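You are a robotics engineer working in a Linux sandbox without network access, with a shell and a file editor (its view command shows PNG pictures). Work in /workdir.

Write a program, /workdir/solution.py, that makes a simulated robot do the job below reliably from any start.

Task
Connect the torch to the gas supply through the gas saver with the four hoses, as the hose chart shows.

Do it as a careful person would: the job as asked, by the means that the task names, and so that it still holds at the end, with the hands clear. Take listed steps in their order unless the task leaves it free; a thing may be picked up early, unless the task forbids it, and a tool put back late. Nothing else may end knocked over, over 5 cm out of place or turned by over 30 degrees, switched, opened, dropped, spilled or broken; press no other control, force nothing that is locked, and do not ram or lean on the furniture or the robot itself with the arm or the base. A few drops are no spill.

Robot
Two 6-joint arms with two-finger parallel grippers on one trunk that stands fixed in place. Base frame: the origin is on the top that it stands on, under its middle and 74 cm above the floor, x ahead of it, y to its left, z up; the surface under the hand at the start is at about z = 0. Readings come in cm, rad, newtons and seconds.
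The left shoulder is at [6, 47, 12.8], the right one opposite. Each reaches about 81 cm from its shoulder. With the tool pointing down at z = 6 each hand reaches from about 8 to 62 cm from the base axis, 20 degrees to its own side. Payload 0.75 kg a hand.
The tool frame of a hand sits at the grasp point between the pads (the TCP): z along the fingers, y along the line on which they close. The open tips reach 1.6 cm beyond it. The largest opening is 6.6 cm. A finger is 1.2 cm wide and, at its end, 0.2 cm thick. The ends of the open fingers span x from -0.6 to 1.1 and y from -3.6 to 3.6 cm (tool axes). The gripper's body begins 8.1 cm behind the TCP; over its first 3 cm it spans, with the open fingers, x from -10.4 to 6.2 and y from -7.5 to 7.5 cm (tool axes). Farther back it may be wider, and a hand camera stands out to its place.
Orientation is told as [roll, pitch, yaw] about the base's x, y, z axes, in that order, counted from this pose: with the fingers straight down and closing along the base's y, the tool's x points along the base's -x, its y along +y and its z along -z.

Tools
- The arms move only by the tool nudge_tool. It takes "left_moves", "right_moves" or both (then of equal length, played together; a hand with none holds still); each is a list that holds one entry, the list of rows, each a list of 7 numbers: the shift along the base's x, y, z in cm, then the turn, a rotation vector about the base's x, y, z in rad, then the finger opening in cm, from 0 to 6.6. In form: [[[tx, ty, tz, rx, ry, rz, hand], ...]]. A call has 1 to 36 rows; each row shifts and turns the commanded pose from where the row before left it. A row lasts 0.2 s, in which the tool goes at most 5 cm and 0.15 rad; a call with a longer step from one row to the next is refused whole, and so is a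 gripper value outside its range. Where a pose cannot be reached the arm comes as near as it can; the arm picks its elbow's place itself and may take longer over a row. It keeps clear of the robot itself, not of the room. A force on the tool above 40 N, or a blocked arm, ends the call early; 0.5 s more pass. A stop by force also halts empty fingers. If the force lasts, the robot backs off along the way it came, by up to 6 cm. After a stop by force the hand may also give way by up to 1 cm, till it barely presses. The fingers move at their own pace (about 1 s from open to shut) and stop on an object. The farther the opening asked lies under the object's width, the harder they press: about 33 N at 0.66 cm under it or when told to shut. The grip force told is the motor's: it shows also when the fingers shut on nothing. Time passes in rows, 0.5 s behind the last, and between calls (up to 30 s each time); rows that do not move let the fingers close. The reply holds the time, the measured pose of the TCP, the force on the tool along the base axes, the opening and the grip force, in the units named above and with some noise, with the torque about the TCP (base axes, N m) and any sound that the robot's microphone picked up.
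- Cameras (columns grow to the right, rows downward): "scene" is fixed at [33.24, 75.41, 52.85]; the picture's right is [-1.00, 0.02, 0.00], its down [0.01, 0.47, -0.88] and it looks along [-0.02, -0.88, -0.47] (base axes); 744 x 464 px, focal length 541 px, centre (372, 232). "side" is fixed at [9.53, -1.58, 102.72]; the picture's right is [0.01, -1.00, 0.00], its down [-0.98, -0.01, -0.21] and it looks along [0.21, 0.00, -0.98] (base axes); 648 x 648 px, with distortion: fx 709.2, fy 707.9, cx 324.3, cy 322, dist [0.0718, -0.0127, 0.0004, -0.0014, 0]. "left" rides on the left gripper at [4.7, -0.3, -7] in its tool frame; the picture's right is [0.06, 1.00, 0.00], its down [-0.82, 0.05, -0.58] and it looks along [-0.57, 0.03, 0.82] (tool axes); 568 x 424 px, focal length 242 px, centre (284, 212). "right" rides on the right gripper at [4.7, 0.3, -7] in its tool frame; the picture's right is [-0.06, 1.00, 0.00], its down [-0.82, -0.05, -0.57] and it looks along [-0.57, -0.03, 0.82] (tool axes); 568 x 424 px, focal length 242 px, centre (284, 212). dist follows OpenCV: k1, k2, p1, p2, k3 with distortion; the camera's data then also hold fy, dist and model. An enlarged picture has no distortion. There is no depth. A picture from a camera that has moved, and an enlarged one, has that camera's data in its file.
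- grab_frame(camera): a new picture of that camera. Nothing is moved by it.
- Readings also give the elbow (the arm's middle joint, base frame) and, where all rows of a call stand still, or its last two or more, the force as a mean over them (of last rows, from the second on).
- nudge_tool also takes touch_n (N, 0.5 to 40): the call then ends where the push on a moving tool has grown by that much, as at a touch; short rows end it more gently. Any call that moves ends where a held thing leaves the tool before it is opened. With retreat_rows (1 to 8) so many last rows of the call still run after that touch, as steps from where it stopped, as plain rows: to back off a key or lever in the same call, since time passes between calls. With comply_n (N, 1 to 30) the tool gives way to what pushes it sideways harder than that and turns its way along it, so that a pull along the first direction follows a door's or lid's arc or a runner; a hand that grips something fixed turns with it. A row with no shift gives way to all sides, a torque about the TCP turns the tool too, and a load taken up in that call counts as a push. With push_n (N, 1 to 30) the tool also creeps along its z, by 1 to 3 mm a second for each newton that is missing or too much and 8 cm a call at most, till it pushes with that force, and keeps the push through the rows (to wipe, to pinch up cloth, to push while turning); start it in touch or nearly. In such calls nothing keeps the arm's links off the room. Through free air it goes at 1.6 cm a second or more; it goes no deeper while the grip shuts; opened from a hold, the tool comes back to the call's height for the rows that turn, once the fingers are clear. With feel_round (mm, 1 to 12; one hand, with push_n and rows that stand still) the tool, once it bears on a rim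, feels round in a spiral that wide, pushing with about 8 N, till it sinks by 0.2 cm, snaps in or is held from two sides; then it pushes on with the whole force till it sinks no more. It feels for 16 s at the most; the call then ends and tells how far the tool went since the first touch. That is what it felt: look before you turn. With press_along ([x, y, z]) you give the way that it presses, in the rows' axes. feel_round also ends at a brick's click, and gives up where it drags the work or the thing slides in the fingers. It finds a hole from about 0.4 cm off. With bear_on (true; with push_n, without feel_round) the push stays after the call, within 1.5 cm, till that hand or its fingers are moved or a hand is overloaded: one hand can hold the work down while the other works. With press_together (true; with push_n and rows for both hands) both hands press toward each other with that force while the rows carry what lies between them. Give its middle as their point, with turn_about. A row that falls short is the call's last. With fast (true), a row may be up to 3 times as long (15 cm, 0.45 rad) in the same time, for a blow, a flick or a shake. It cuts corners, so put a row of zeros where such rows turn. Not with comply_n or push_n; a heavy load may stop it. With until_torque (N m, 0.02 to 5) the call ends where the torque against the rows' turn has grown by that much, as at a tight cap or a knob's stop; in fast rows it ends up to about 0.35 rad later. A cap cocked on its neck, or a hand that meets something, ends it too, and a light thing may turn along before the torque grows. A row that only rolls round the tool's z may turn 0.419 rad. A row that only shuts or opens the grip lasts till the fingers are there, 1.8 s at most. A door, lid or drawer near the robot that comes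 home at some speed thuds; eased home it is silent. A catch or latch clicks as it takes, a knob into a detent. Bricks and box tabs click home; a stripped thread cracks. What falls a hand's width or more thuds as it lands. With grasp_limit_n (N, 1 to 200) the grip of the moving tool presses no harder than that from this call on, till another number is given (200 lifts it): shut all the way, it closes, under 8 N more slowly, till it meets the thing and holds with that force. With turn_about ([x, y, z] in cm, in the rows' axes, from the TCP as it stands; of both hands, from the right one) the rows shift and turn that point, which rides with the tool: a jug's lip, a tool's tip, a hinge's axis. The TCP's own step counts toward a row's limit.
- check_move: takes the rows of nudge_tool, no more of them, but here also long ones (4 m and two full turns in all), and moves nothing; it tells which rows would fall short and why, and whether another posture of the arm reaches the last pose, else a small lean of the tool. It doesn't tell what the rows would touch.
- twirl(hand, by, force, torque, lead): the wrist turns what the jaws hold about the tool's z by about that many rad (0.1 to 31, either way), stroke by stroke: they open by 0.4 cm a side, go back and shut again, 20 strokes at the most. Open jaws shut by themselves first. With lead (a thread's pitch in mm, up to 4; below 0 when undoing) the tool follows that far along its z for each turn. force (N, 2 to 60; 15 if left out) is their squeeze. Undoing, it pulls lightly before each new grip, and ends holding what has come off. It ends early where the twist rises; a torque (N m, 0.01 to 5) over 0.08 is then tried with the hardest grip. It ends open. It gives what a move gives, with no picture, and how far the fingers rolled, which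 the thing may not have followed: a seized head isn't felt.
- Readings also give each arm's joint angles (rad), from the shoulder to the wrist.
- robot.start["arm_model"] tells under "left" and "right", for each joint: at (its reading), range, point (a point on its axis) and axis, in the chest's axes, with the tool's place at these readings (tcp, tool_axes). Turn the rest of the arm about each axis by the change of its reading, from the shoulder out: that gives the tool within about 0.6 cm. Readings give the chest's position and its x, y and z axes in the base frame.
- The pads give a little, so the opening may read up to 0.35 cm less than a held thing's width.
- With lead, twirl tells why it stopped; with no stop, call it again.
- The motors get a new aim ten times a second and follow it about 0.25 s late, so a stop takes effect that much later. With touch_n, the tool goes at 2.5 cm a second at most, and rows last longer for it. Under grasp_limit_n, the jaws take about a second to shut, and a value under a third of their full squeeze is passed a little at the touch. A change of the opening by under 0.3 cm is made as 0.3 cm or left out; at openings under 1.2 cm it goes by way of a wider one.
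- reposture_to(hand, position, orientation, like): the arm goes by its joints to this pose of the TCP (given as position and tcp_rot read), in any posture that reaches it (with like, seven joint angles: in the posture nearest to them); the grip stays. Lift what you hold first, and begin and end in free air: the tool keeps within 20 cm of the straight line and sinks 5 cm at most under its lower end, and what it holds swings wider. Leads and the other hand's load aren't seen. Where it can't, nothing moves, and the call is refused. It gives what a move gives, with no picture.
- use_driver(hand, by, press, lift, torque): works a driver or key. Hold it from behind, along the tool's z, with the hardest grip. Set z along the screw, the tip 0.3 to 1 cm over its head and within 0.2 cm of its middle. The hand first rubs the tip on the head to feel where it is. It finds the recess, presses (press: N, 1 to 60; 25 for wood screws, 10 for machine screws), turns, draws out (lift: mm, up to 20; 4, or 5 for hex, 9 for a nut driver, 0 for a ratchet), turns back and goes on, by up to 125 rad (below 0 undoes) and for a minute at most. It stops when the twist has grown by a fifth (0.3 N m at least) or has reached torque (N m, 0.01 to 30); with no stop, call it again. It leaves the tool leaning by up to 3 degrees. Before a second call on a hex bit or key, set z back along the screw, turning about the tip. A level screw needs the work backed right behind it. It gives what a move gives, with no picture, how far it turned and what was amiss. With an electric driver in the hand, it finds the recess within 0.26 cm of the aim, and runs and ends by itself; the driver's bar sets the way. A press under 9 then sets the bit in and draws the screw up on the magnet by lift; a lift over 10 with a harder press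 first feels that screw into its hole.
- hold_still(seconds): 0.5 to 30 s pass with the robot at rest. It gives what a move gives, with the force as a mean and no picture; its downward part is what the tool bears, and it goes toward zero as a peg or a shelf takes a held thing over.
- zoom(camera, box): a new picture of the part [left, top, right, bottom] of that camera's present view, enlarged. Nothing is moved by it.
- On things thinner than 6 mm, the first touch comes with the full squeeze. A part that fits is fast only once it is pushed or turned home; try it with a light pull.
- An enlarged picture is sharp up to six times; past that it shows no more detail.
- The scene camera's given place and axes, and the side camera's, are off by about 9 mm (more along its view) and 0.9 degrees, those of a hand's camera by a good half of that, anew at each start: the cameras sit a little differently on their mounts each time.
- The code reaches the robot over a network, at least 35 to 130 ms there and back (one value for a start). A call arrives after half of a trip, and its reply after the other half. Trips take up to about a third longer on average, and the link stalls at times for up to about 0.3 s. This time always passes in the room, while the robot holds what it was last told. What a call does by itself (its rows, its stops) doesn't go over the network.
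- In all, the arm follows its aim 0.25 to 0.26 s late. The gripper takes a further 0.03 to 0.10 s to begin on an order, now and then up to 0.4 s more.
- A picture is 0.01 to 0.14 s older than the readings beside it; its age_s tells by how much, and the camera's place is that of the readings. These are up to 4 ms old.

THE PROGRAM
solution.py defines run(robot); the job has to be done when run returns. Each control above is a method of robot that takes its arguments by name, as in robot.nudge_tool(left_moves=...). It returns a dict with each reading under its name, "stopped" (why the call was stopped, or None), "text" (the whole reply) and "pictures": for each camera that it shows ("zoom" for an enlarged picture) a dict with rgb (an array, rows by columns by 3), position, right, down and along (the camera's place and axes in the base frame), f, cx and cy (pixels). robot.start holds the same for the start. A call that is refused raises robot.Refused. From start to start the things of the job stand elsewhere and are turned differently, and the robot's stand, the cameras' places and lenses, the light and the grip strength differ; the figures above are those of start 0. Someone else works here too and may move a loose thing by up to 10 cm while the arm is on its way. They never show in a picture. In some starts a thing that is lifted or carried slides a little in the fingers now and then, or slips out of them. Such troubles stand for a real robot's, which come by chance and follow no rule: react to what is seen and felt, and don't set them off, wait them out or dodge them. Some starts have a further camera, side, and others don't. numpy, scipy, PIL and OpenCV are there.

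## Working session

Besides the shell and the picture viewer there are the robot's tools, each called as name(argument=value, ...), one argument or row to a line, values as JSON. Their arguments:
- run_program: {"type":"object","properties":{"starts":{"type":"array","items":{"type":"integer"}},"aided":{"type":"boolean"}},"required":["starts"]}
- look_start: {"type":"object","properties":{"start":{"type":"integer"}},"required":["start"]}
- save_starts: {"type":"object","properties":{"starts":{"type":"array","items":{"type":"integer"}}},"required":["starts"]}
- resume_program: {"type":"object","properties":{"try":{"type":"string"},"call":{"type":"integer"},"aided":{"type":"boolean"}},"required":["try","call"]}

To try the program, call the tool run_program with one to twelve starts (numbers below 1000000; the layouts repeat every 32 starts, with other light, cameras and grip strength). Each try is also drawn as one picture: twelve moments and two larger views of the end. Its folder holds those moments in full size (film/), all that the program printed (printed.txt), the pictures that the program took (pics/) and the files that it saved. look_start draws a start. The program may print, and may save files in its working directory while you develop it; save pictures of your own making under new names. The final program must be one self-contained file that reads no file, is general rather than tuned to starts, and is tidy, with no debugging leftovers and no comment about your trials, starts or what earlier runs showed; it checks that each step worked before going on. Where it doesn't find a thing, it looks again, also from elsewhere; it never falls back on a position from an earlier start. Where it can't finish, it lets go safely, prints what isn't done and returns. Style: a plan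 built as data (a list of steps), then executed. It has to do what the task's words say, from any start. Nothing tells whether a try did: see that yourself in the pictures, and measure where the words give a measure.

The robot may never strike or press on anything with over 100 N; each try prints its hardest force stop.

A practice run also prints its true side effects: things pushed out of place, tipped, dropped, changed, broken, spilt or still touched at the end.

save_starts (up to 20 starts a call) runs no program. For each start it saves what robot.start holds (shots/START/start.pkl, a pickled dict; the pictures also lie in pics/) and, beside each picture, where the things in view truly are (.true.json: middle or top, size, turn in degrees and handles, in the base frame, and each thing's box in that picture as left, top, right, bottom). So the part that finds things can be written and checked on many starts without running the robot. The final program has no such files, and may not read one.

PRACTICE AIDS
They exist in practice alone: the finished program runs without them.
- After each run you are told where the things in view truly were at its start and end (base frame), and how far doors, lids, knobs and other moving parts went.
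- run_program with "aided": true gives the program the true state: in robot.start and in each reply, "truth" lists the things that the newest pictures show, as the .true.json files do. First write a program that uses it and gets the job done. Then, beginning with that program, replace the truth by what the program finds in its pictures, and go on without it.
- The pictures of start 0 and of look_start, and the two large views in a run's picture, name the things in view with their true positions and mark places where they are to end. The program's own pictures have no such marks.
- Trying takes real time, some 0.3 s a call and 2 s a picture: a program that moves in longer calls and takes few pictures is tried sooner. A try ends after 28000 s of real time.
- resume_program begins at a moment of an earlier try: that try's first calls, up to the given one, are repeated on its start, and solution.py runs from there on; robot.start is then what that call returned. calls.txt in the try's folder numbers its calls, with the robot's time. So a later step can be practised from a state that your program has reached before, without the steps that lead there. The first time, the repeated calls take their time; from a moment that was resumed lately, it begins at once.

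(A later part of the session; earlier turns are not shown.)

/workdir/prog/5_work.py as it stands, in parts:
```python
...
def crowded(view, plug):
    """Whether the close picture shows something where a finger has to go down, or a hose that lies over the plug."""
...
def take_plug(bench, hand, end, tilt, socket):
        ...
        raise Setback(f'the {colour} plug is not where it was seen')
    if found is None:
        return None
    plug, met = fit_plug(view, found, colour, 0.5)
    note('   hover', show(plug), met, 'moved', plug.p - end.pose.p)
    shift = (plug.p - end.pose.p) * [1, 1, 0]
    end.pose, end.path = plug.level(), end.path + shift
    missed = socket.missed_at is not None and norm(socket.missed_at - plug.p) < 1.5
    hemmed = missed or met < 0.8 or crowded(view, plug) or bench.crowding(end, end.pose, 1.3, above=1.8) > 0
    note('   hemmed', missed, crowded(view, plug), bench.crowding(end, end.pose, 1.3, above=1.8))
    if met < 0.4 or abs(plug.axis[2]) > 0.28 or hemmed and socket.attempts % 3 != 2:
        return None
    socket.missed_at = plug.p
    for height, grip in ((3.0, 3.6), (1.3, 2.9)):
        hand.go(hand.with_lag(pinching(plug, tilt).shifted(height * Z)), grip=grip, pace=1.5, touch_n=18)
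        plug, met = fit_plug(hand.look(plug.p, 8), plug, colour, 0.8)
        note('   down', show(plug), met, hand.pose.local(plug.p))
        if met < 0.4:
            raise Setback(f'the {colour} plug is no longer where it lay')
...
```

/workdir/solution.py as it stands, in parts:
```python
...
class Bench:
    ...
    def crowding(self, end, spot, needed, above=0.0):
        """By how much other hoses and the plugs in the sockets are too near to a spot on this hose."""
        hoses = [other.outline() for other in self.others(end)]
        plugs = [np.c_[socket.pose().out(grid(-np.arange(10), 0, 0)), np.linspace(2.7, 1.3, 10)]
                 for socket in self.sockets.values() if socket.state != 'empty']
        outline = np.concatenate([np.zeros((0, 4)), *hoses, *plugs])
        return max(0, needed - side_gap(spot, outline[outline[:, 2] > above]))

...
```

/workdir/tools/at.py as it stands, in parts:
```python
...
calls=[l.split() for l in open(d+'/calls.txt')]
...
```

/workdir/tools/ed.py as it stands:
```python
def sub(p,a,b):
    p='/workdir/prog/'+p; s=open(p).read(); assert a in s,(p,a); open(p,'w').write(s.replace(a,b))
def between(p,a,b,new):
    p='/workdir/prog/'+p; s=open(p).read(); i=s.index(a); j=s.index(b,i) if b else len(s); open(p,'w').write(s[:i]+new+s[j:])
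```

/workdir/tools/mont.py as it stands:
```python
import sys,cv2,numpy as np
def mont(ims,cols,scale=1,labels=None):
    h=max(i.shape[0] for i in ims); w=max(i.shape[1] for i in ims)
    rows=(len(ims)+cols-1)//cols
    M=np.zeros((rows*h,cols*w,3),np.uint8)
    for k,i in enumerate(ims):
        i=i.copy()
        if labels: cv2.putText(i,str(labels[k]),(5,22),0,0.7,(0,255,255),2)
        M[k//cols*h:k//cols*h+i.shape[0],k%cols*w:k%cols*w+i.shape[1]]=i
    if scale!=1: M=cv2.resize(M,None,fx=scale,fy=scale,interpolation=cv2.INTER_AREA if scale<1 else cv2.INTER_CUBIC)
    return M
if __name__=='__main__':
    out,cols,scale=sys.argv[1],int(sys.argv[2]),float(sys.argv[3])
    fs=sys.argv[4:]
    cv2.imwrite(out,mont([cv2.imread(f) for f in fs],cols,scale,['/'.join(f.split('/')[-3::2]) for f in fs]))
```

run_program(
  starts=[1012,2038,3063,4120,5145,6171,7196,8221,9246,10240,11267,12296],
)

```text
start 1012: the program ran to its end; ended at 851 s after 568 calls; force stops 0; side effects: none; picture: runs/029_start1012/film.png
truly, at the start (base frame, cm): blue hose middle [19.4, 10.7, 0.5]; blue hose plug middle [32.4, 23.4, 0.9], turned -92.0 degrees; blue hose plug middle [31.4, -3.1, 0.9], turned -92.0 degrees; red hose middle [24.5, 10.1, 0.5]; red hose plug middle [33.9, 17.1, 0.9], turned -92.0 degrees; red hose plug middle [33.6, 2.6, 0.9], turned -91.0 degrees; blue hose middle [20.5, -28.5, 0.5]; blue hose plug middle [28.6, -12.6, 0.9], turned -72.0 degrees; blue hose plug middle [36.3, -36.9, 0.9], turned -72.0 degrees; red hose middle [29.2, -22.2, 0.5]; red hose plug middle [39.4, -16.3, 0.9], turned -98.0 degrees; red hose plug middle [37.5, -30.6, 0.9], turned -98.0 degrees; hose chart middle [61.3, -6.6, 14.8], turned -93.0 degrees
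truly, at the end (base frame, cm): blue hose middle [30.0, 11.3, 2.3]; blue hose plug middle [42.3, 24.5, 4.5], turned -91.0 degrees; blue hose plug middle [42.2, -2.0, 4.5], turned -89.0 degrees; red hose middle [33.0, 11.3, 3.6]; red hose plug middle [42.3, 18.6, 4.5], turned -91.0 degrees; red hose plug middle [42.2, 4.0, 4.5], turned -90.0 degrees; blue hose middle [30.1, -24.8, 2.3]; blue hose plug middle [42.3, -12.0, 4.5], turned -90.0 degrees; blue hose plug middle [42.3, -37.5, 4.5], turned -90.0 degrees; red hose middle [33.1, -25.2, 3.7]; red hose plug middle [42.3, -18.0, 4.5], turned -90.0 degrees; red hose plug middle [42.3, -32.5, 4.5], turned -90.0 degrees; scrap tray middle [28.0, 44.0, 1.5], turned -90.0 degrees; brown diaphragm middle [36.0, 55.0, 0.9], turned -90.0 degrees; hose chart middle [61.3, -6.6, 14.8], turned -93.0 degrees
The four hoses are connected and all plugs are latched.

start 2038: the program ran to its end; ended at 866 s after 588 calls; force stops 0; side effects: none; picture: runs/029_start2038/film.png
truly, at the start (base frame, cm): blue hose middle [28.2, 19.2, 0.5]; blue hose plug middle [37.0, 35.1, 0.9], turned -75.0 degrees; blue hose plug middle [43.7, 9.5, 0.9], turned -75.0 degrees; red hose middle [27.6, 23.7, 0.5]; red hose plug middle [39.2, 25.8, 0.9], turned -118.0 degrees; red hose plug middle [32.4, 13.0, 0.9], turned -118.0 degrees; blue hose middle [26.3, -16.9, 0.5]; blue hose plug middle [35.7, -1.7, 0.9], turned -77.0 degrees; blue hose plug middle [41.3, -26.6, 0.9], turned -77.0 degrees; red hose middle [33.6, -15.1, 0.5]; red hose plug middle [42.2, -7.1, 0.9], turned -85.0 degrees; red hose plug middle [43.5, -21.5, 0.9], turned -85.0 degrees; hose chart middle [68.1, 8.0, 14.8], turned -90.0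 degrees; scrap tray middle [33.0, 54.0, 1.5], turned -90.0 degrees
truly, at the end (base frame, cm): blue hose middle [35.0, 21.3, 2.3]; blue hose plug middle [47.3, 34.5, 4.5], turned -90.0 degrees; blue hose plug middle [47.3, 8.1, 4.5], turned -91.0 degrees; red hose middle [38.1, 21.3, 3.7]; red hose plug middle [47.3, 28.5, 4.5], turned -90.0 degrees; red hose plug middle [47.3, 14.0, 4.5], turned -90.0 degrees; blue hose middle [35.1, -14.7, 2.3]; blue hose plug middle [47.3, -2.0, 4.5], turned -89.0 degrees; blue hose plug middle [47.3, -27.5, 4.5], turned -90.0 degrees; red hose middle [38.1, -15.2, 3.5]; red hose plug middle [47.2, -8.0, 4.5], turned -90.0 degrees; red hose plug middle [47.3, -22.5, 4.5], turned -90.0 degrees; scrap tray middle [33.0, 54.0, 1.5], turned -90.0 degrees
The four hoses are connected and all plugs are latched.

start 3063: the program ran to its end; ended at 853 s after 581 calls; force stops 0; side effects: none; picture: runs/029_start3063/film.png
truly, at the start (base frame, cm): blue hose middle [17.6, 15.3, 0.5]; blue hose plug middle [28.3, 30.1, 0.9], turned -82.0 degrees; blue hose plug middle [31.8, 3.8, 0.9], turned -82.0 degrees; red hose middle [31.1, 19.3, 0.5]; red hose plug middle [40.1, 26.9, 0.9], turned -88.0 degrees; red hose plug middle [40.6, 12.4, 0.9], turned -88.0 degrees; blue hose middle [23.6, -18.4, 0.5]; blue hose plug middle [38.0, -7.8, 0.9], turned -99.0 degrees; blue hose plug middle [34.0, -33.0, 0.9], turned -99.0 degrees; red hose middle [27.0, -19.7, 0.5]; red hose plug middle [36.1, -12.2, 0.9], turned -89.0 degrees; red hose plug middle [36.4, -26.7, 0.9], turned -89.0 degrees; hose chart middle [61.4, -2.9, 14.8], turned -89.0 degrees; scrap tray middle [28.0, 49.0, 1.5], turned -90.0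 degrees
truly, at the end (base frame, cm): blue hose middle [30.0, 16.3, 2.3]; blue hose plug middle [42.3, 29.5, 4.5], turned -90.0 degrees; blue hose plug middle [42.3, 3.0, 4.5], turned -91.0 degrees; red hose middle [33.1, 16.3, 3.6]; red hose plug middle [42.3, 23.5, 4.5], turned -90.0 degrees; red hose plug middle [42.3, 9.0, 4.5], turned -90.0 degrees; blue hose middle [30.1, -19.8, 2.3]; blue hose plug middle [42.3, -7.0, 4.5], turned -90.0 degrees; blue hose plug middle [42.3, -32.5, 4.5], turned -90.0 degrees; red hose middle [33.1, -20.2, 3.7]; red hose plug middle [42.3, -13.0, 4.5], turned -90.0 degrees; red hose plug middle [42.3, -27.5, 4.5], turned -90.0 degrees; scrap tray middle [28.0, 49.0, 1.5], turned -90.0 degrees; brown diaphragm middle [36.0, 60.0, 0.9], turned -90.0 degrees
Could not yet plug a hose into the red socket of the supply: its plug had to be drawn clear first.
The four hoses are connected and all plugs are latched.

start 4120: the program ran to its end; ended at 875 s after 601 calls; force stops 0; side effects: none; picture: runs/029_start4120/film.png
truly, at the start (base frame, cm): blue hose middle [23.5, 20.7, 0.5]; blue hose plug middle [34.8, 33.6, 0.9], turned -85.0 degrees; blue hose plug middle [37.2, 7.2, 0.9], turned -85.0 degrees; red hose middle [36.5, 22.7, 0.5]; red hose plug middle [42.2, 33.0, 0.9], turned -67.0 degrees; red hose plug middle [47.8, 19.6, 0.9], turned -67.0 degrees; blue hose middle [17.3, -8.5, 0.5]; blue hose plug middle [23.6, 8.2, 0.9], turned -66.0 degrees; blue hose plug middle [33.9, -15.1, 0.9], turned -66.0 degrees; red hose middle [39.0, -15.8, 0.5]; red hose plug middle [42.2, -5.1, 0.9], turned -60.0 degrees; red hose plug middle [49.5, -17.6, 0.9], turned -60.0 degrees; hose chart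 middle [66.8, 4.3, 14.8], turned -89.0 degrees
truly, at the end (base frame, cm): blue hose middle [35.1, 22.6, 2.3]; blue hose plug middle [47.3, 34.5, 4.5], turned -90.0 degrees; blue hose plug middle [47.3, 8.0, 4.5], turned -90.0 degrees; red hose middle [38.1, 21.3, 3.7]; red hose plug middle [47.3, 28.5, 4.5], turned -90.0 degrees; red hose plug middle [47.3, 14.0, 4.5], turned -90.0 degrees; blue hose middle [35.0, -14.7, 2.3]; blue hose plug middle [47.3, -2.0, 4.5], turned -89.0 degrees; blue hose plug middle [47.3, -27.5, 4.5], turned -90.0 degrees; red hose middle [39.0, -15.6, 3.9]; red hose plug middle [47.3, -8.0, 4.5], turned -90.0 degrees; red hose plug middle [47.3, -22.5, 4.5], turned -89.0 degrees; scrap tray middle [33.0, 54.0, 1.5], turned -90.0 degrees
Could not yet plug a hose into the red socket of the gas saver IN: its plug had to be drawn clear first.
Could not yet plug a hose into the red socket of the torch: its plug had to be drawn clear first.
The four hoses are connected and all plugs are latched.

start 5145: the program ran to its end; ended at 994 s after 679 calls; force stops 0; side effects: none; picture: runs/029_start5145/film.png
truly, at the start (base frame, cm): blue hose middle [20.7, 10.3, 0.5]; blue hose plug middle [33.3, 23.5, 0.9], turned -90.0 degrees; blue hose plug middle [33.2, -3.0, 0.9], turned -90.0 degrees; red hose middle [35.1, 14.3, 0.5]; red hose plug middle [44.6, 21.3, 0.9], turned -92.0 degrees; red hose plug middle [44.2, 6.8, 0.9], turned -91.0 degrees; blue hose middle [36.3, -21.5, 0.5]; blue hose plug middle [42.5, -5.5, 0.9], turned -70.0 degrees; blue hose plug middle [51.2, -29.5, 0.9], turned -70.0 degrees; red hose middle [19.6, -16.1, 0.5]; red hose plug middle [27.2, -7.1, 0.9], turned -78.0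 degrees; red hose plug middle [30.1, -21.3, 0.9], turned -78.0 degrees; hose chart middle [67.0, -5.8, 14.8], turned -89.0 degrees; scrap tray middle [33.0, 44.0, 1.5], turned -90.0 degrees
truly, at the end (base frame, cm): blue hose middle [35.0, 11.2, 2.3]; blue hose plug middle [47.3, 24.5, 4.5], turned -90.0 degrees; blue hose plug middle [47.3, -2.0, 4.5], turned -89.0 degrees; red hose middle [38.0, 11.3, 4.0]; red hose plug middle [47.3, 18.5, 4.5], turned -90.0 degrees; red hose plug middle [47.3, 4.0, 4.5], turned -90.0 degrees; blue hose middle [36.1, -25.0, 2.3]; blue hose plug middle [47.3, -12.0, 4.5], turned -90.0 degrees; blue hose plug middle [47.3, -37.5, 4.5], turned -90.0 degrees; red hose middle [38.1, -25.4, 3.6]; red hose plug middle [47.3, -18.0, 4.5], turned -90.0 degrees; red hose plug middle [47.3, -32.5, 4.5], turned -90.0 degrees; scrap tray middle [33.0, 44.0, 1.5], turned -90.0 degrees; brown diaphragm middle [41.0, 55.0, 0.9], turned -90.0 degrees
Could not yet plug a hose into the red socket of the supply: its plug had to be drawn clear first.
Could not yet plug a hose into the red socket of the gas saver OUT: its plug had to be drawn clear first.
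Could not yet plug a hose into the blue socket of the torch: its plug had to be drawn clear first.
Could not yet plug a hose into the blue socket of the torch: its plug had to be drawn clear first.
The four hoses are connected and all plugs are latched.

start 6171: the program ran to its end; ended at 803 s after 555 calls; force stops 0; side effects: none; picture: runs/029_start6171/film.png
truly, at the start (base frame, cm): blue hose middle [22.7, 14.1, 0.5]; blue hose plug middle [32.4, 29.6, 0.9], turned -79.0 degrees; blue hose plug middle [37.5, 3.6, 0.9], turned -79.0 degrees; red hose middle [24.1, 17.3, 0.5]; red hose plug middle [34.3, 23.2, 0.9], turned -98.0 degrees; red hose plug middle [32.2, 8.8, 0.9], turned -98.0 degrees; blue hose middle [24.5, -19.1, 0.5]; blue hose plug middle [38.2, -7.7, 0.9], turned -96.0 degrees; blue hose plug middle [35.7, -33.1, 0.9], turned -96.0 degrees; red hose middle [26.1, -9.7, 0.8]; red hose plug middle [35.2, -1.9, 0.9], turned -86.0 degrees; red hose plug middle [35.4, -16.4, 0.9], turned -85.0 degrees; hose chart middle [59.9, 1.2, 14.8], turned -93.0 degrees; scrap tray middle [28.0, 49.0, 1.5], turned -90.0 degrees
truly, at the end (base frame, cm): blue hose middle [30.0, 16.3, 2.3]; blue hose plug middle [42.3, 29.5, 4.5], turned -90.0 degrees; blue hose plug middle [42.3, 3.0, 4.5], turned -90.0 degrees; red hose middle [33.0, 16.4, 3.7]; red hose plug middle [42.3, 23.5, 4.5], turned -90.0 degrees; red hose plug middle [42.3, 9.1, 4.5], turned -91.0 degrees; blue hose middle [30.0, -19.8, 2.3]; blue hose plug middle [42.3, -7.0, 4.5], turned -89.0 degrees; blue hose plug middle [42.3, -32.5, 4.5], turned -90.0 degrees; red hose middle [33.1, -20.2, 3.7]; red hose plug middle [42.3, -13.0, 4.5], turned -90.0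 degrees; red hose plug middle [42.3, -27.5, 4.5], turned -90.0 degrees; scrap tray middle [28.0, 49.0, 1.5], turned -90.0 degrees; brown diaphragm middle [36.0, 60.0, 0.9], turned -90.0 degrees; new diaphragm middle [19.0, 60.0, 0.9], turned -90.0 degrees
The four hoses are connected and all plugs are latched.

start 7196: the program ran to its end; ended at 803 s after 538 calls; force stops 0; side effects: none; picture: runs/029_start7196/film.png
truly, at the start (base frame, cm): blue hose middle [22.5, 23.5, 0.5]; blue hose plug middle [38.2, 32.8, 0.9], turned -106.0 degrees; blue hose plug middle [31.0, 7.3, 0.9], turned -106.0 degrees; red hose middle [21.5, 20.5, 0.5]; red hose plug middle [29.2, 29.4, 0.9], turned -79.0 degrees; red hose plug middle [32.0, 15.2, 0.9], turned -79.0 degrees; blue hose middle [27.9, -16.4, 0.5]; blue hose plug middle [40.2, -3.5, 0.9], turned -89.0 degrees; blue hose plug middle [40.7, -29.0, 0.9], turned -89.0 degrees; red hose middle [28.5, -5.1, 0.8]; red hose plug middle [38.2, 1.6, 0.9], turned -93.0 degrees; red hose plug middle [37.3, -12.9, 0.9], turned -93.0 degrees; hose chart middle [61.5, 4.3, 14.8], turned -89.0 degrees
truly, at the end (base frame, cm): blue hose middle [30.0, 21.3, 2.3]; blue hose plug middle [42.3, 34.5, 4.5], turned -90.0 degrees; blue hose plug middle [42.3, 8.0, 4.5], turned -91.0 degrees; red hose middle [33.0, 21.2, 3.7]; red hose plug middle [42.3, 28.5, 4.5], turned -90.0 degrees; red hose plug middle [42.3, 14.0, 4.5], turned -90.0 degrees; blue hose middle [30.0, -14.8, 2.3]; blue hose plug middle [42.3, -2.0, 4.5], turned -89.0 degrees; blue hose plug middle [42.3, -27.5, 4.5], turned -90.0 degrees; red hose middle [33.0, -15.2, 3.8]; red hose plug middle [42.2, -8.0, 4.5], turned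 -89.0 degrees; red hose plug middle [42.3, -22.5, 4.5], turned -90.0 degrees; scrap tray middle [28.0, 54.0, 1.5], turned -90.0 degrees
The four hoses are connected and all plugs are latched.

start 8221: the program ran to its end; ended at 801 s after 570 calls; force stops 0; side effects: none; picture: runs/029_start8221/film.png
truly, at the start (base frame, cm): blue hose middle [23.3, 20.8, 0.5]; blue hose plug middle [34.7, 34.5, 0.9], turned -90.0 degrees; blue hose plug middle [36.8, 8.0, 0.9], turned -86.0 degrees; red hose middle [25.0, 27.2, 0.5]; red hose plug middle [36.8, 27.2, 0.9], turned -129.0 degrees; red hose plug middle [27.8, 15.8, 0.9], turned -126.0 degrees; blue hose middle [22.3, -14.7, 0.5]; blue hose plug middle [34.9, -2.0, 0.9], turned -90.0 degrees; blue hose plug middle [34.8, -27.5, 0.9], turned -90.0 degrees; red hose middle [22.6, -8.0, 0.8]; red hose plug middle [25.9, 3.2, 0.9], turned -55.0 degrees; red hose plug middle [34.4, -8.5, 0.9], turned -55.0 degrees; hose chart middle [61.3, 6.0, 14.8], turned -91.0 degrees
truly, at the end (base frame, cm): blue hose middle [30.0, 21.3, 2.3]; blue hose plug middle [42.3, 34.5, 4.5], turned -90.0 degrees; blue hose plug middle [42.3, 8.0, 4.5], turned -91.0 degrees; red hose middle [33.1, 21.2, 3.6]; red hose plug middle [42.3, 28.5, 4.5], turned -90.0 degrees; red hose plug middle [42.3, 14.0, 4.5], turned -90.0 degrees; blue hose middle [30.1, -14.8, 2.3]; blue hose plug middle [42.3, -2.0, 4.5], turned -90.0 degrees; blue hose plug middle [42.3, -27.5, 4.5], turned -90.0 degrees; red hose middle [33.1, -15.3, 3.6]; red hose plug middle [42.3, -8.0, 4.5], turned -90.0 degrees; red hose plug middle [42.3, -22.5, 4.5], turned -90.0 degrees; scrap tray middle [28.0, 54.0, 1.5], turned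 -90.0 degrees; hose chart middle [61.3, 6.0, 14.8], turned -91.0 degrees
The four hoses are connected and all plugs are latched.

start 9246: the program ran to its end; ended at 813 s after 550 calls; force stops 0; side effects: none; picture: runs/029_start9246/film.png
truly, at the start (base frame, cm): blue hose middle [31.9, 8.1, 0.5]; blue hose plug middle [46.1, 19.5, 0.9], turned -98.0 degrees; blue hose plug middle [42.5, -6.8, 0.9], turned -98.0 degrees; red hose middle [32.5, 12.1, 0.5]; red hose plug middle [44.2, 12.4, 0.9], turned -127.0 degrees; red hose plug middle [35.6, 0.7, 0.9], turned -126.0 degrees; blue hose middle [26.6, -27.5, 0.5]; blue hose plug middle [41.7, -18.0, 0.9], turned -103.0 degrees; blue hose plug middle [35.9, -42.8, 0.9], turned -103.0 degrees; red hose middle [35.7, -35.2, 1.0]; red hose plug middle [44.9, -28.6, 0.9], turned -90.0 degrees; red hose plug middle [45.0, -43.1, 0.9], turned -90.0 degrees; hose chart middle [66.2, -12.4, 14.8], turned -86.0 degrees; scrap tray middle [33.0, 39.0, 1.5], turned -90.0 degrees
truly, at the end (base frame, cm): blue hose middle [35.0, 6.2, 2.3]; blue hose plug middle [47.3, 19.5, 4.5], turned -90.0 degrees; blue hose plug middle [47.2, -7.0, 4.5], turned -89.0 degrees; red hose middle [38.1, 6.2, 3.7]; red hose plug middle [47.3, 13.5, 4.5], turned -91.0 degrees; red hose plug middle [47.2, -1.0, 4.5], turned -89.0 degrees; blue hose middle [35.0, -29.8, 2.3]; blue hose plug middle [47.3, -17.0, 4.5], turned -90.0 degrees; blue hose plug middle [47.3, -42.5, 4.5], turned -90.0 degrees; red hose middle [38.0, -29.7, 4.3]; red hose plug middle [47.3, -23.0, 4.5], turned -89.0 degrees; red hose plug middle [47.3, -37.5, 4.5], turned -90.0 degrees; scrap tray middle [33.0, 39.0, 1.5],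 turned -90.0 degrees; new diaphragm middle [24.0, 50.0, 0.9], turned -90.0 degrees; brown diaphragm middle [41.0, 50.0, 0.9], turned -90.0 degrees
Could not yet plug a hose into the blue socket of the supply: its plug had to be drawn clear first.
The four hoses are connected and all plugs are latched.

start 10240: the program ran to its end; ended at 869 s after 592 calls; force stops 0; side effects: none; picture: runs/029_start10240/film.png
truly, at the start (base frame, cm): blue hose middle [17.5, 11.0, 0.5]; blue hose plug middle [26.2, 27.1, 0.9], turned -75.0 degrees; blue hose plug middle [33.0, 1.4, 0.9], turned -75.0 degrees; red hose middle [31.1, 18.5, 0.5]; red hose plug middle [39.6, 26.6, 0.9], turned -85.0 degrees; red hose plug middle [41.0, 12.2, 0.9], turned -84.0 degrees; blue hose middle [23.9, -25.8, 0.7]; blue hose plug middle [30.7, -8.9, 0.9], turned -63.0 degrees; blue hose plug middle [40.0, -32.1, 0.9], turned -64.0 degrees; red hose middle [18.7, -11.9, 0.5]; red hose plug middle [27.6, -3.3, 0.9], turned -79.0 degrees; red hose plug middle [28.1, -17.6, 0.9], turned -78.0 degrees; hose chart middle [61.2, -5.8, 14.8], turned -89.0 degrees
truly, at the end (base frame, cm): blue hose middle [30.0, 16.3, 2.3]; blue hose plug middle [42.3, 29.5, 4.5], turned -90.0 degrees; blue hose plug middle [42.3, 3.0, 4.5], turned -90.0 degrees; red hose middle [33.0, 16.4, 3.7]; red hose plug middle [42.3, 23.5, 4.5], turned -90.0 degrees; red hose plug middle [42.2, 9.1, 4.5], turned -91.0 degrees; blue hose middle [31.0, -22.6, 3.4]; blue hose plug middle [42.3, -7.0, 4.5], turned -90.0 degrees; blue hose plug middle [42.3, -32.5, 4.5], turned -90.0 degrees; red hose middle [33.1, -19.8, 3.5]; red hose plug middle [42.3, -13.0, 4.5], turned -90.0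 degrees; red hose plug middle [42.3, -27.5, 4.5], turned -90.0 degrees; scrap tray middle [28.0, 49.0, 1.5], turned -90.0 degrees; hose chart middle [61.2, -5.8, 14.8], turned -89.0 degrees
Could not yet plug a hose into the red socket of the supply: its plug had to be drawn clear first.
The four hoses are connected and all plugs are latched.

start 11267: the program ran to its end; ended at 1105 s after 730 calls; force stops 0; side effects: none; picture: runs/029_start11267/film.png
truly, at the start (base frame, cm): blue hose middle [20.3, 10.5, 0.7]; blue hose plug middle [30.4, 26.2, 0.9], turned -76.0 degrees; blue hose plug middle [34.8, -0.2, 0.9], turned -78.0 degrees; red hose middle [30.3, 19.4, 0.5]; red hose plug middle [39.9, 27.5, 0.9], turned -94.0 degrees; red hose plug middle [39.0, 13.1, 0.9], turned -94.0 degrees; blue hose middle [27.3, -4.4, 0.5]; blue hose plug middle [42.4, 5.2, 0.9], turned -103.0 degrees; blue hose plug middle [36.6, -19.7, 0.9], turned -103.0 degrees; red hose middle [38.6, -25.6, 0.5]; red hose plug middle [49.9, -20.3, 0.9], turned -108.0 degrees; red hose plug middle [45.5, -34.1, 0.9], turned -108.0 degrees; hose chart middle [65.8, -0.3, 14.8], turned -93.0 degrees
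truly, at the end (base frame, cm): blue hose middle [35.0, 16.3, 2.3]; blue hose plug middle [47.3, 29.5, 4.5], turned -90.0 degrees; blue hose plug middle [47.3, 3.0, 4.5], turned -90.0 degrees; red hose middle [38.2, 14.9, 3.6]; red hose plug middle [47.3, 23.5, 4.5], turned -90.0 degrees; red hose plug middle [47.3, 9.0, 4.5], turned -91.0 degrees; blue hose middle [35.0, -19.8, 2.3]; blue hose plug middle [47.3, -7.0, 4.5], turned -89.0 degrees; blue hose plug middle [47.3, -32.5, 4.5], turned -90.0 degrees; red hose middle [38.2, -21.6, 3.7]; red hose plug middle [47.3, -13.0, 4.5], turned -89.0 degrees; red hose plug middle [47.3, -27.5, 4.5], turned -90.0 degrees; scrap tray middle [33.0, 49.0, 1.5], turned -90.0 degrees; brown diaphragm middle [41.0, 60.0, 0.9], turned -90.0 degrees
Could not yet plug a hose into the blue socket of the gas saver OUT: its plug had to be drawn clear first.
Could not yet plug a hose into the blue socket of the torch: its plug had to be drawn clear first.
Could not yet plug a hose into the red socket of the gas saver OUT: its plug had to be drawn clear first.
Could not yet plug a hose into the blue socket of the gas saver OUT: its plug had to be drawn clear first.
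The four hoses are connected and all plugs are latched.

start 12296: the program ran to its end; ended at 1059 s after 725 calls; force stops 1, the hardest at 40 N; side effects: none; picture: runs/029_start12296/film.png
truly, at the start (base frame, cm): blue hose middle [24.8, 19.7, 0.7]; blue hose plug middle [40.0, 30.3, 0.9], turned -98.0 degrees; blue hose plug middle [34.1, 3.5, 0.9], turned -106.0 degrees; red hose middle [22.7, 15.5, 0.8]; red hose plug middle [30.5, 24.5, 0.9], turned -76.0 degrees; red hose plug middle [32.9, 10.8, 0.9], turned -74.0 degrees; blue hose middle [22.7, -23.8, 0.5]; blue hose plug middle [32.6, -8.9, 0.9], turned -79.0 degrees; blue hose plug middle [37.5, -33.9, 0.9], turned -79.0 degrees; red hose middle [29.5, -16.3, 1.3]; red hose plug middle [40.0, -9.8, 0.9], turned -100.0 degrees; red hose plug middle [37.5, -24.1, 0.9], turned -100.0 degrees; hose chart middle [61.2, -7.5, 14.8], turned -89.0 degrees
truly, at the end (base frame, cm): blue hose middle [29.9, 16.2, 2.3]; blue hose plug middle [42.3, 29.5, 4.5], turned -90.0 degrees; blue hose plug middle [42.3, 3.0, 4.5], turned -91.0 degrees; red hose middle [33.0, 16.4, 3.7]; red hose plug middle [42.3, 23.5, 4.5], turned -89.0 degrees; red hose plug middle [42.3, 9.1, 4.5], turned -91.0 degrees; blue hose middle [30.0, -19.8, 2.3]; blue hose plug middle [42.3, -7.0, 4.5], turned -89.0 degrees; blue hose plug middle [42.3, -32.5, 4.5], turned -90.0 degrees; red hose middle [33.1, -21.0, 4.7]; red hose plug middle [42.3, -13.0, 4.5], turned -90.0 degrees; red hose plug middle [42.3, -27.5, 4.5], turned -90.0 degrees; scrap tray middle [28.0, 49.0, 1.5], turned -90.0 degrees; hose chart middle [61.2, -7.5, 14.8], turned -89.0 degrees
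Could not yet plug a hose into the blue socket of the supply: its plug had to be drawn clear first.
Could not yet plug a hose into the blue socket of the gas saver IN: the blue hose does not lie free where it was seen.
Could not yet plug a hose into the blue socket of the gas saver IN: its plug had to be drawn clear first.
Could not yet plug a hose into the blue socket of the gas saver IN: the blue plug slipped out of the fingers.
Could not yet plug a hose into the blue socket of the gas saver IN: its plug had to be drawn clear first.
Could not yet check the plug in the red socket of the gas saver IN: the plug has come loose.
The four hoses are connected and all plugs are latched.
```

```bash
cd /workdir && cat runs/029_start12296/printed.txt; head -3 runs/029_start12296/calls.txt | cut -c1-300; grep -n -i "stop\|heard\|force" runs/029_start12296/calls.txt | cut -c1-200 | head -40; cat tools/at.py; tail -75 runs/029_start12296/calls.txt | cut -c1-110
```

```text
Could not yet plug a hose into the blue socket of the supply: its plug had to be drawn clear first.
Could not yet plug a hose into the blue socket of the gas saver IN: the blue hose does not lie free where it was seen.
Could not yet plug a hose into the blue socket of the gas saver IN: its plug had to be drawn clear first.
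Could not yet plug a hose into the blue socket of the gas saver IN: the blue plug slipped out of the fingers.
Could not yet plug a hose into the blue socket of the gas saver IN: its plug had to be drawn clear first.
Could not yet check the plug in the red socket of the gas saver IN: the plug has come loose.
The four hoses are connected and all plugs are latched.
1 1.8 s nudge_tool
2 1.8 s grab_frame
3 3.6 s nudge_tool
"""at.py RUN.START call[,call...] [cols scale]: pictures taken at or last before these calls"""
import cv2,glob,sys,json
sys.path.insert(0,'/workdir/tools')
from mont import mont
r,s=sys.argv[1].split('.'); d=f'/workdir/runs/{int(r):03d}_start{s}'
calls=[l.split() for l in open(d+'/calls.txt')]
fs=[f for f in glob.glob(d+'/pics/*.png') if '/000_' not in f]; fs.sort(key=lambda f:int(f.split('/')[-1].split('_')[0]))
pc=[int(c[0]) for c in calls if c[3] in('zoom','grab_frame')]
assert len(pc)==len(fs),(len(pc),len(fs))
sel=[]
for k in sys.argv[2].split(','):
    if '-' in k: a,b=map(int,k.split('-')); sel+=[i for i,c in enumerate(pc) if a<=c<=b]
    else: sel.append(max(i for i,c in enumerate(pc) if c<=int(k)))
cols=int(sys.argv[3]) if len(sys.argv)>3 else 3; sc=float(sys.argv[4]) if len(sys.argv)>4 else 0.7
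cv2.imwrite('/workdir/v/a.jpg',mont([cv2.resize(cv2.imread(fs[i]),(568,424)) for i in sel],cols,sc,[str(pc[i]) for i in sel]))
print([(pc[i],fs[i].split('/')[-1]) for i in sel])
651 951.3 s nudge_tool
652 952.9 s nudge_tool
653 952.9 s zoom
654 954.2 s nudge_tool
655 956.7 s nudge_tool
656 956.8 s zoom
657 957.9 s nudge_tool
658 960.9 s nudge_tool
659 964.0 s nudge_tool
660 964.0 s zoom
661 966.2 s nudge_tool
662 968.3 s nudge_tool
663 968.4 s zoom
664 970.4 s nudge_tool
665 970.4 s zoom
666 972.2 s nudge_tool
667 972.3 s zoom
668 974.1 s nudge_tool
669 974.1 s zoom
670 976.3 s nudge_tool
671 977.9 s nudge_tool
672 979.8 s nudge_tool
673 981.8 s nudge_tool
674 984.1 s nudge_tool
675 986.3 s nudge_tool
676 988.4 s nudge_tool
677 990.0 s nudge_tool
678 991.3 s nudge_tool
679 997.1 s nudge_tool
680 999.2 s nudge_tool
681 1000.4 s nudge_tool
682 1001.7 s nudge_tool
683 1001.8 s zoom
684 1003.0 s nudge_tool
685 1006.0 s nudge_tool
686 1008.3 s nudge_tool
687 1008.4 s grab_frame
688 1009.7 s nudge_tool
689 1009.8 s grab_frame
690 1011.1 s nudge_tool
691 1011.2 s grab_frame
692 1013.4 s nudge_tool
693 1018.0 s nudge_tool
694 1018.0 s grab_frame
695 1019.4 s nudge_tool
696 1019.4 s grab_frame
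697 1020.8 s nudge_tool
698 1020.9 s grab_frame
699 1023.0 s nudge_tool
700 1028.2 s nudge_tool
701 1028.2 s zoom
702 1029.5 s nudge_tool
703 1031.0 s nudge_tool
704 1031.1 s zoom
705 1032.4 s nudge_tool
706 1034.9 s nudge_tool
707 1035.0 s zoom
708 1036.2 s nudge_tool
709 1038.0 s nudge_tool
710 1038.0 s zoom
711 1039.2 s nudge_tool
712 1042.6 s nudge_tool
713 1045.8 s nudge_tool
714 1045.8 s zoom
715 1047.0 s nudge_tool
716 1048.8 s nudge_tool
717 1048.8 s zoom
718 1050.3 s nudge_tool
719 1052.9 s nudge_tool
720 1052.9 s zoom
721 1054.0 s nudge_tool
722 1055.6 s nudge_tool
723 1055.6 s zoom
724 1056.9 s nudge_tool
725 1059.4 s nudge_tool
```

View /workdir/runs/029_start12296/film.png

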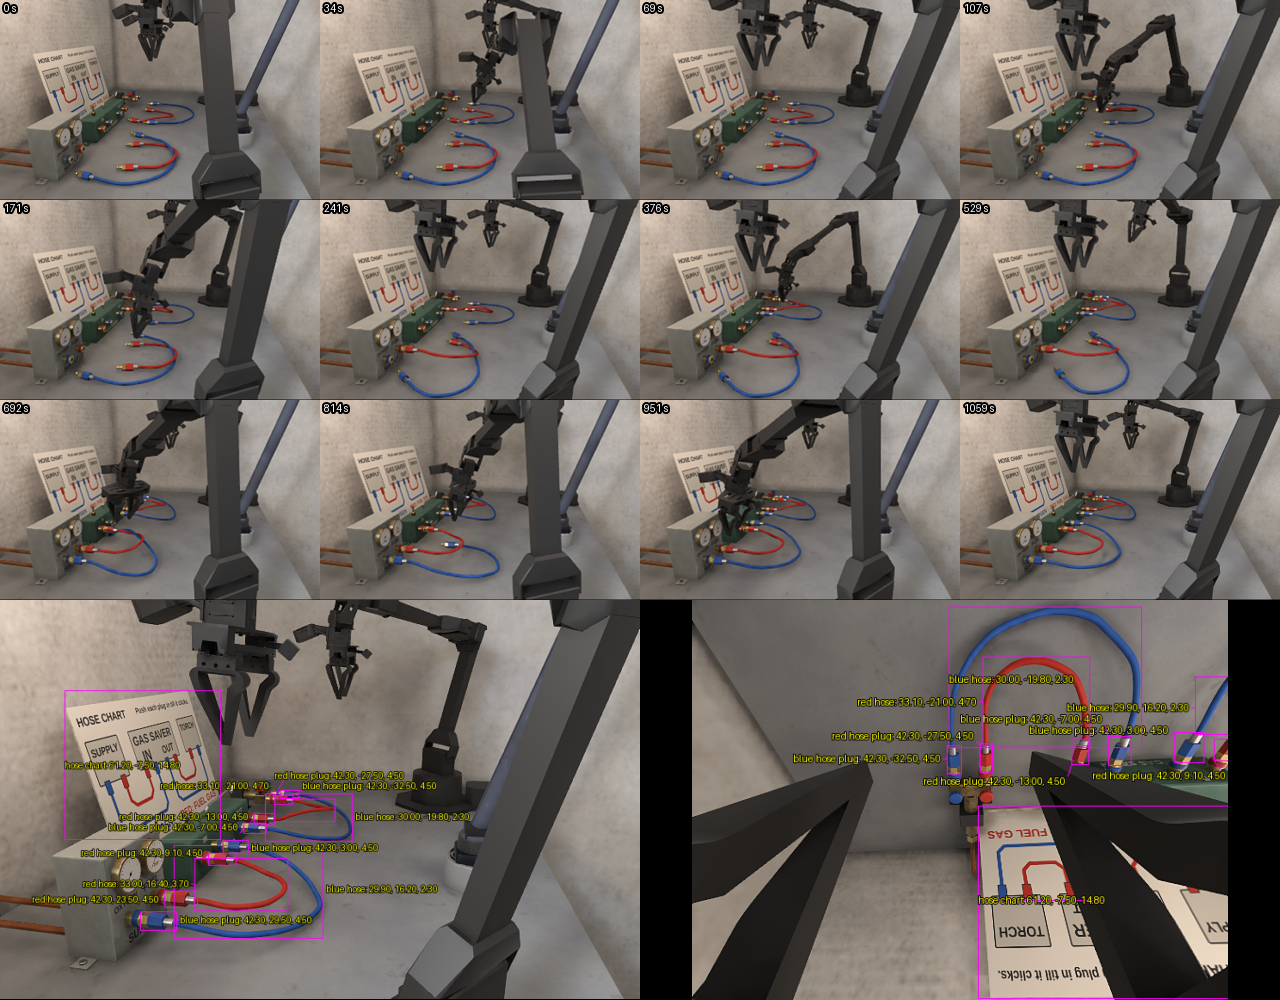

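```bash
cd /workdir && python - <<'E'
L=[l.split() for l in open('runs/029_start12296/calls.txt')]
print(' '.join(f"{c[0]}{c[3][0]}" for c in L if 395<=int(c[0])<=660 and c[3]!='nudge_tool'))
E
python tools/at.py 29.12296 615-683 5 0.6
```

```text
395z 398z 400z 402z 404z 406z 408z 411z 414z 420z 424g 426g 428g 431g 433g 435g 438z 440z 442z 448z 451z 453z 455z 457z 459z 461z 464z 467z 473z 477g 479g 481g 484g 486g 488g 491z 495g 497g 499g 502g 504g 506g 509z 511z 521g 523g 525g 528g 530g 532g 535z 537z 539z 545z 548z 553g 555g 557g 560g 562g 564g 567z 571z 573z 583g 585g 587g 590g 592g 594g 597z 599z 601z 606z 609z 611z 613z 616z 618z 620z 623z 626z 632z 636g 638g 640g 643g 645g 647g 650z 653z 656z 660z
[(616, '669_zoom.png'), (618, '671_zoom.png'), (620, '673_zoom.png'), (623, '677_zoom.png'), (626, '680_zoom.png'), (632, '686_zoom.png'), (636, '690_left.png'), (638, '692_left.png'), (640, '694_left.png'), (643, '697_right.png'), (645, '699_right.png'), (647, '701_right.png'), (650, '704_zoom.png'), (653, '708_zoom.png'), (656, '711_zoom.png'), (660, '715_zoom.png'), (663, '718_zoom.png'), (665, '720_zoom.png'), (667, '722_zoom.png'), (669, '724_zoom.png'), (683, '739_zoom.png')]
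```

View /workdir/v/a.jpg

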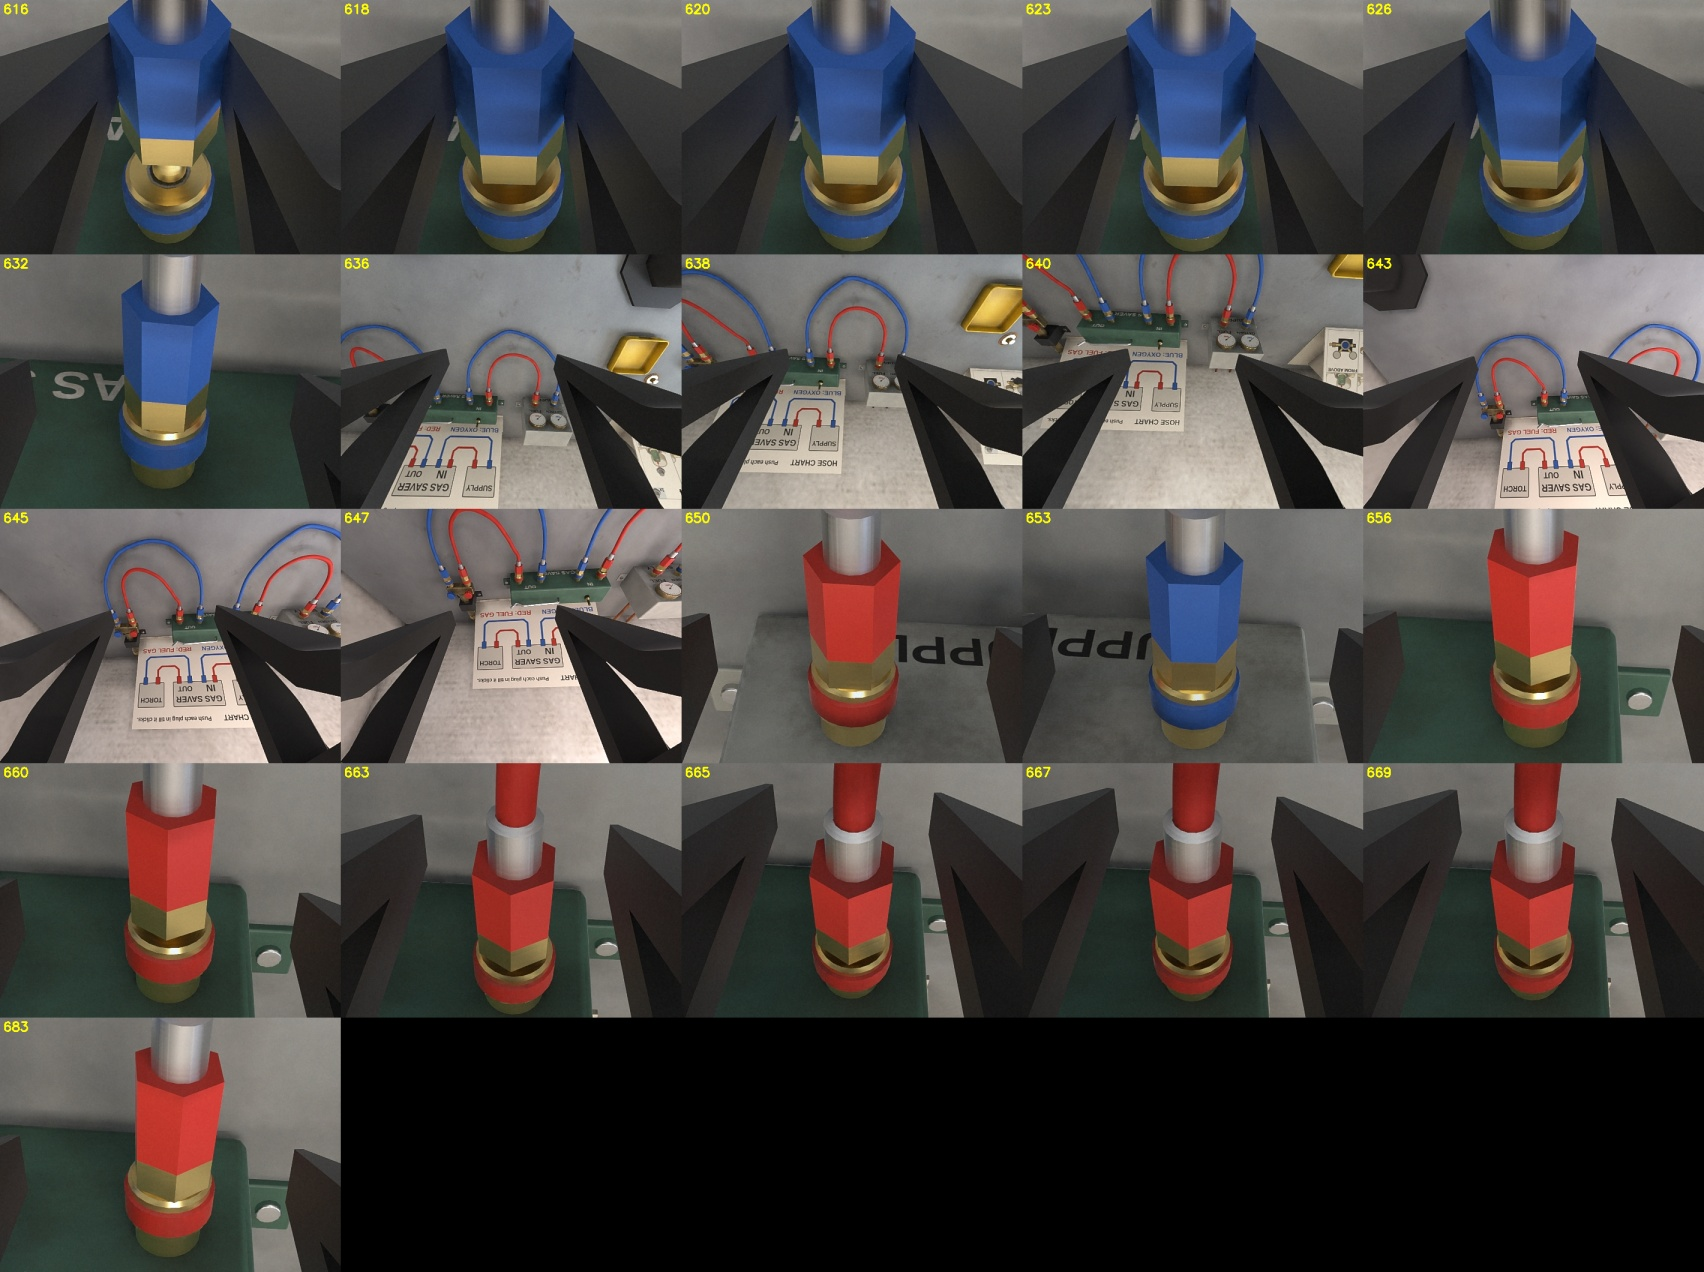

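```bash
cd /workdir && python tools/at.py 29.12296 442-473,479,491,497,509,511,523,535-548,555,567-573,585 6 0.5
```

```text
[(442, '488_zoom.png'), (448, '495_zoom.png'), (451, '498_zoom.png'), (453, '500_zoom.png'), (455, '502_zoom.png'), (457, '504_zoom.png'), (459, '506_zoom.png'), (461, '508_zoom.png'), (464, '511_zoom.png'), (467, '515_zoom.png'), (473, '521_zoom.png'), (479, '527_left.png'), (491, '540_zoom.png'), (497, '546_left.png'), (509, '558_zoom.png'), (511, '560_zoom.png'), (523, '573_left.png'), (535, '585_zoom.png'), (537, '587_zoom.png'), (539, '589_zoom.png'), (545, '596_zoom.png'), (548, '599_zoom.png'), (555, '606_left.png'), (567, '619_zoom.png'), (571, '623_zoom.png'), (573, '625_zoom.png'), (585, '637_left.png')]
```

View /workdir/v/a.jpg

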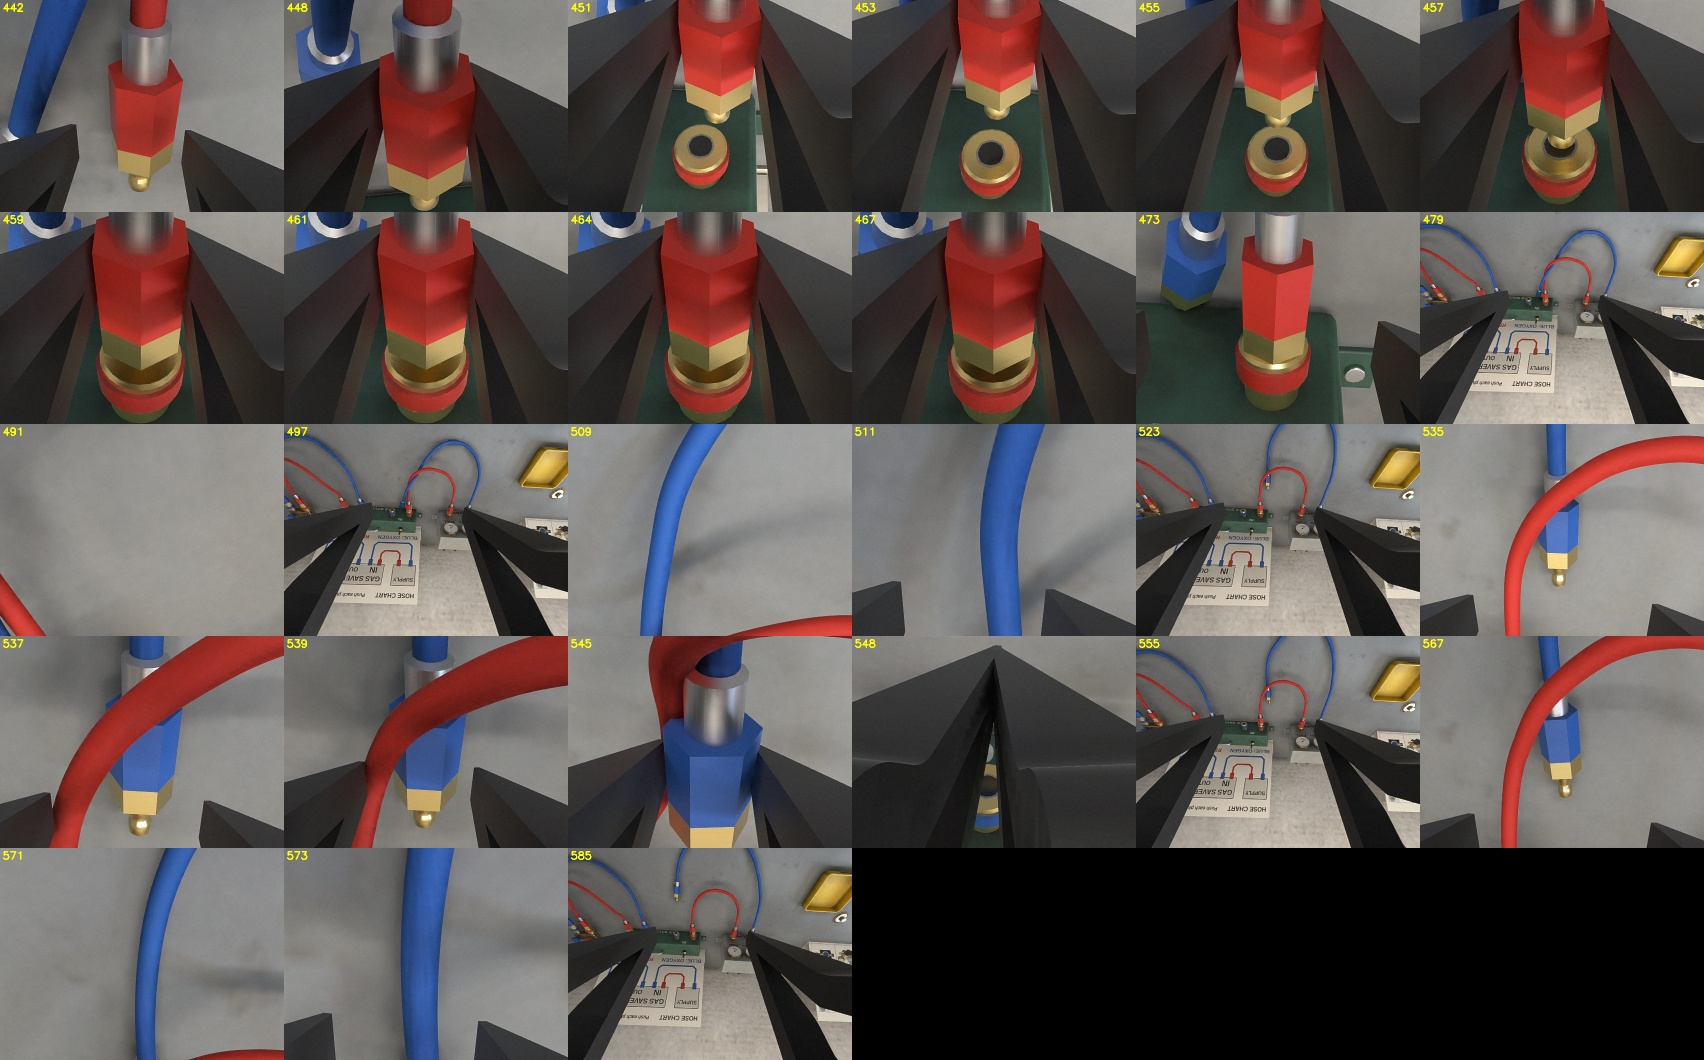

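```bash
cd /workdir/tools && python - <<'E'
from ed import *
sub('5_work.py',"""    hemmed = missed or met < 0.8 or crowded(view, plug) or bench.crowding(end, end.pose, 1.3, above=1.8) > 0
""","""    covered = bench.crowding(end, end.pose, 1.3, above=1.8) > 0
    hemmed = missed or covered or met < 0.8 or crowded(view, plug)
    last_resort = socket.attempts in ((6, 8) if covered else (2, 5, 8))
""")
sub('5_work.py',"hemmed and socket.attempts % 3 != 2:","hemmed and not last_resort:")
E
cd .. && ./build.sh final && diff solution.py final_v1.py; python -c "print([l+32*k for l,k in zip([8,8,31,31,3,12,2,4,5,18,21,26],range(500,900,31))])"
```

```text
1400 solution.py
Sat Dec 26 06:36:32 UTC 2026
1022,1025c1022,1023
<     covered = bench.crowding(end, end.pose, 1.3, above=1.8) > 0
<     hemmed = missed or covered or met < 0.8 or crowded(view, plug)
<     last_resort = socket.attempts in ((6, 8) if covered else (2, 5, 8))
<     if met < 0.4 or abs(plug.axis[2]) > 0.28 or hemmed and not last_resort:
---
>     hemmed = missed or met < 0.8 or crowded(view, plug) or bench.crowding(end, end.pose, 1.3, above=1.8) > 0
>     if met < 0.4 or abs(plug.axis[2]) > 0.28 or hemmed and socket.attempts % 3 != 2:
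[16008, 17000, 18015, 19007, 19971, 20972, 21954, 22948, 23941, 24946, 25941, 26938]
```

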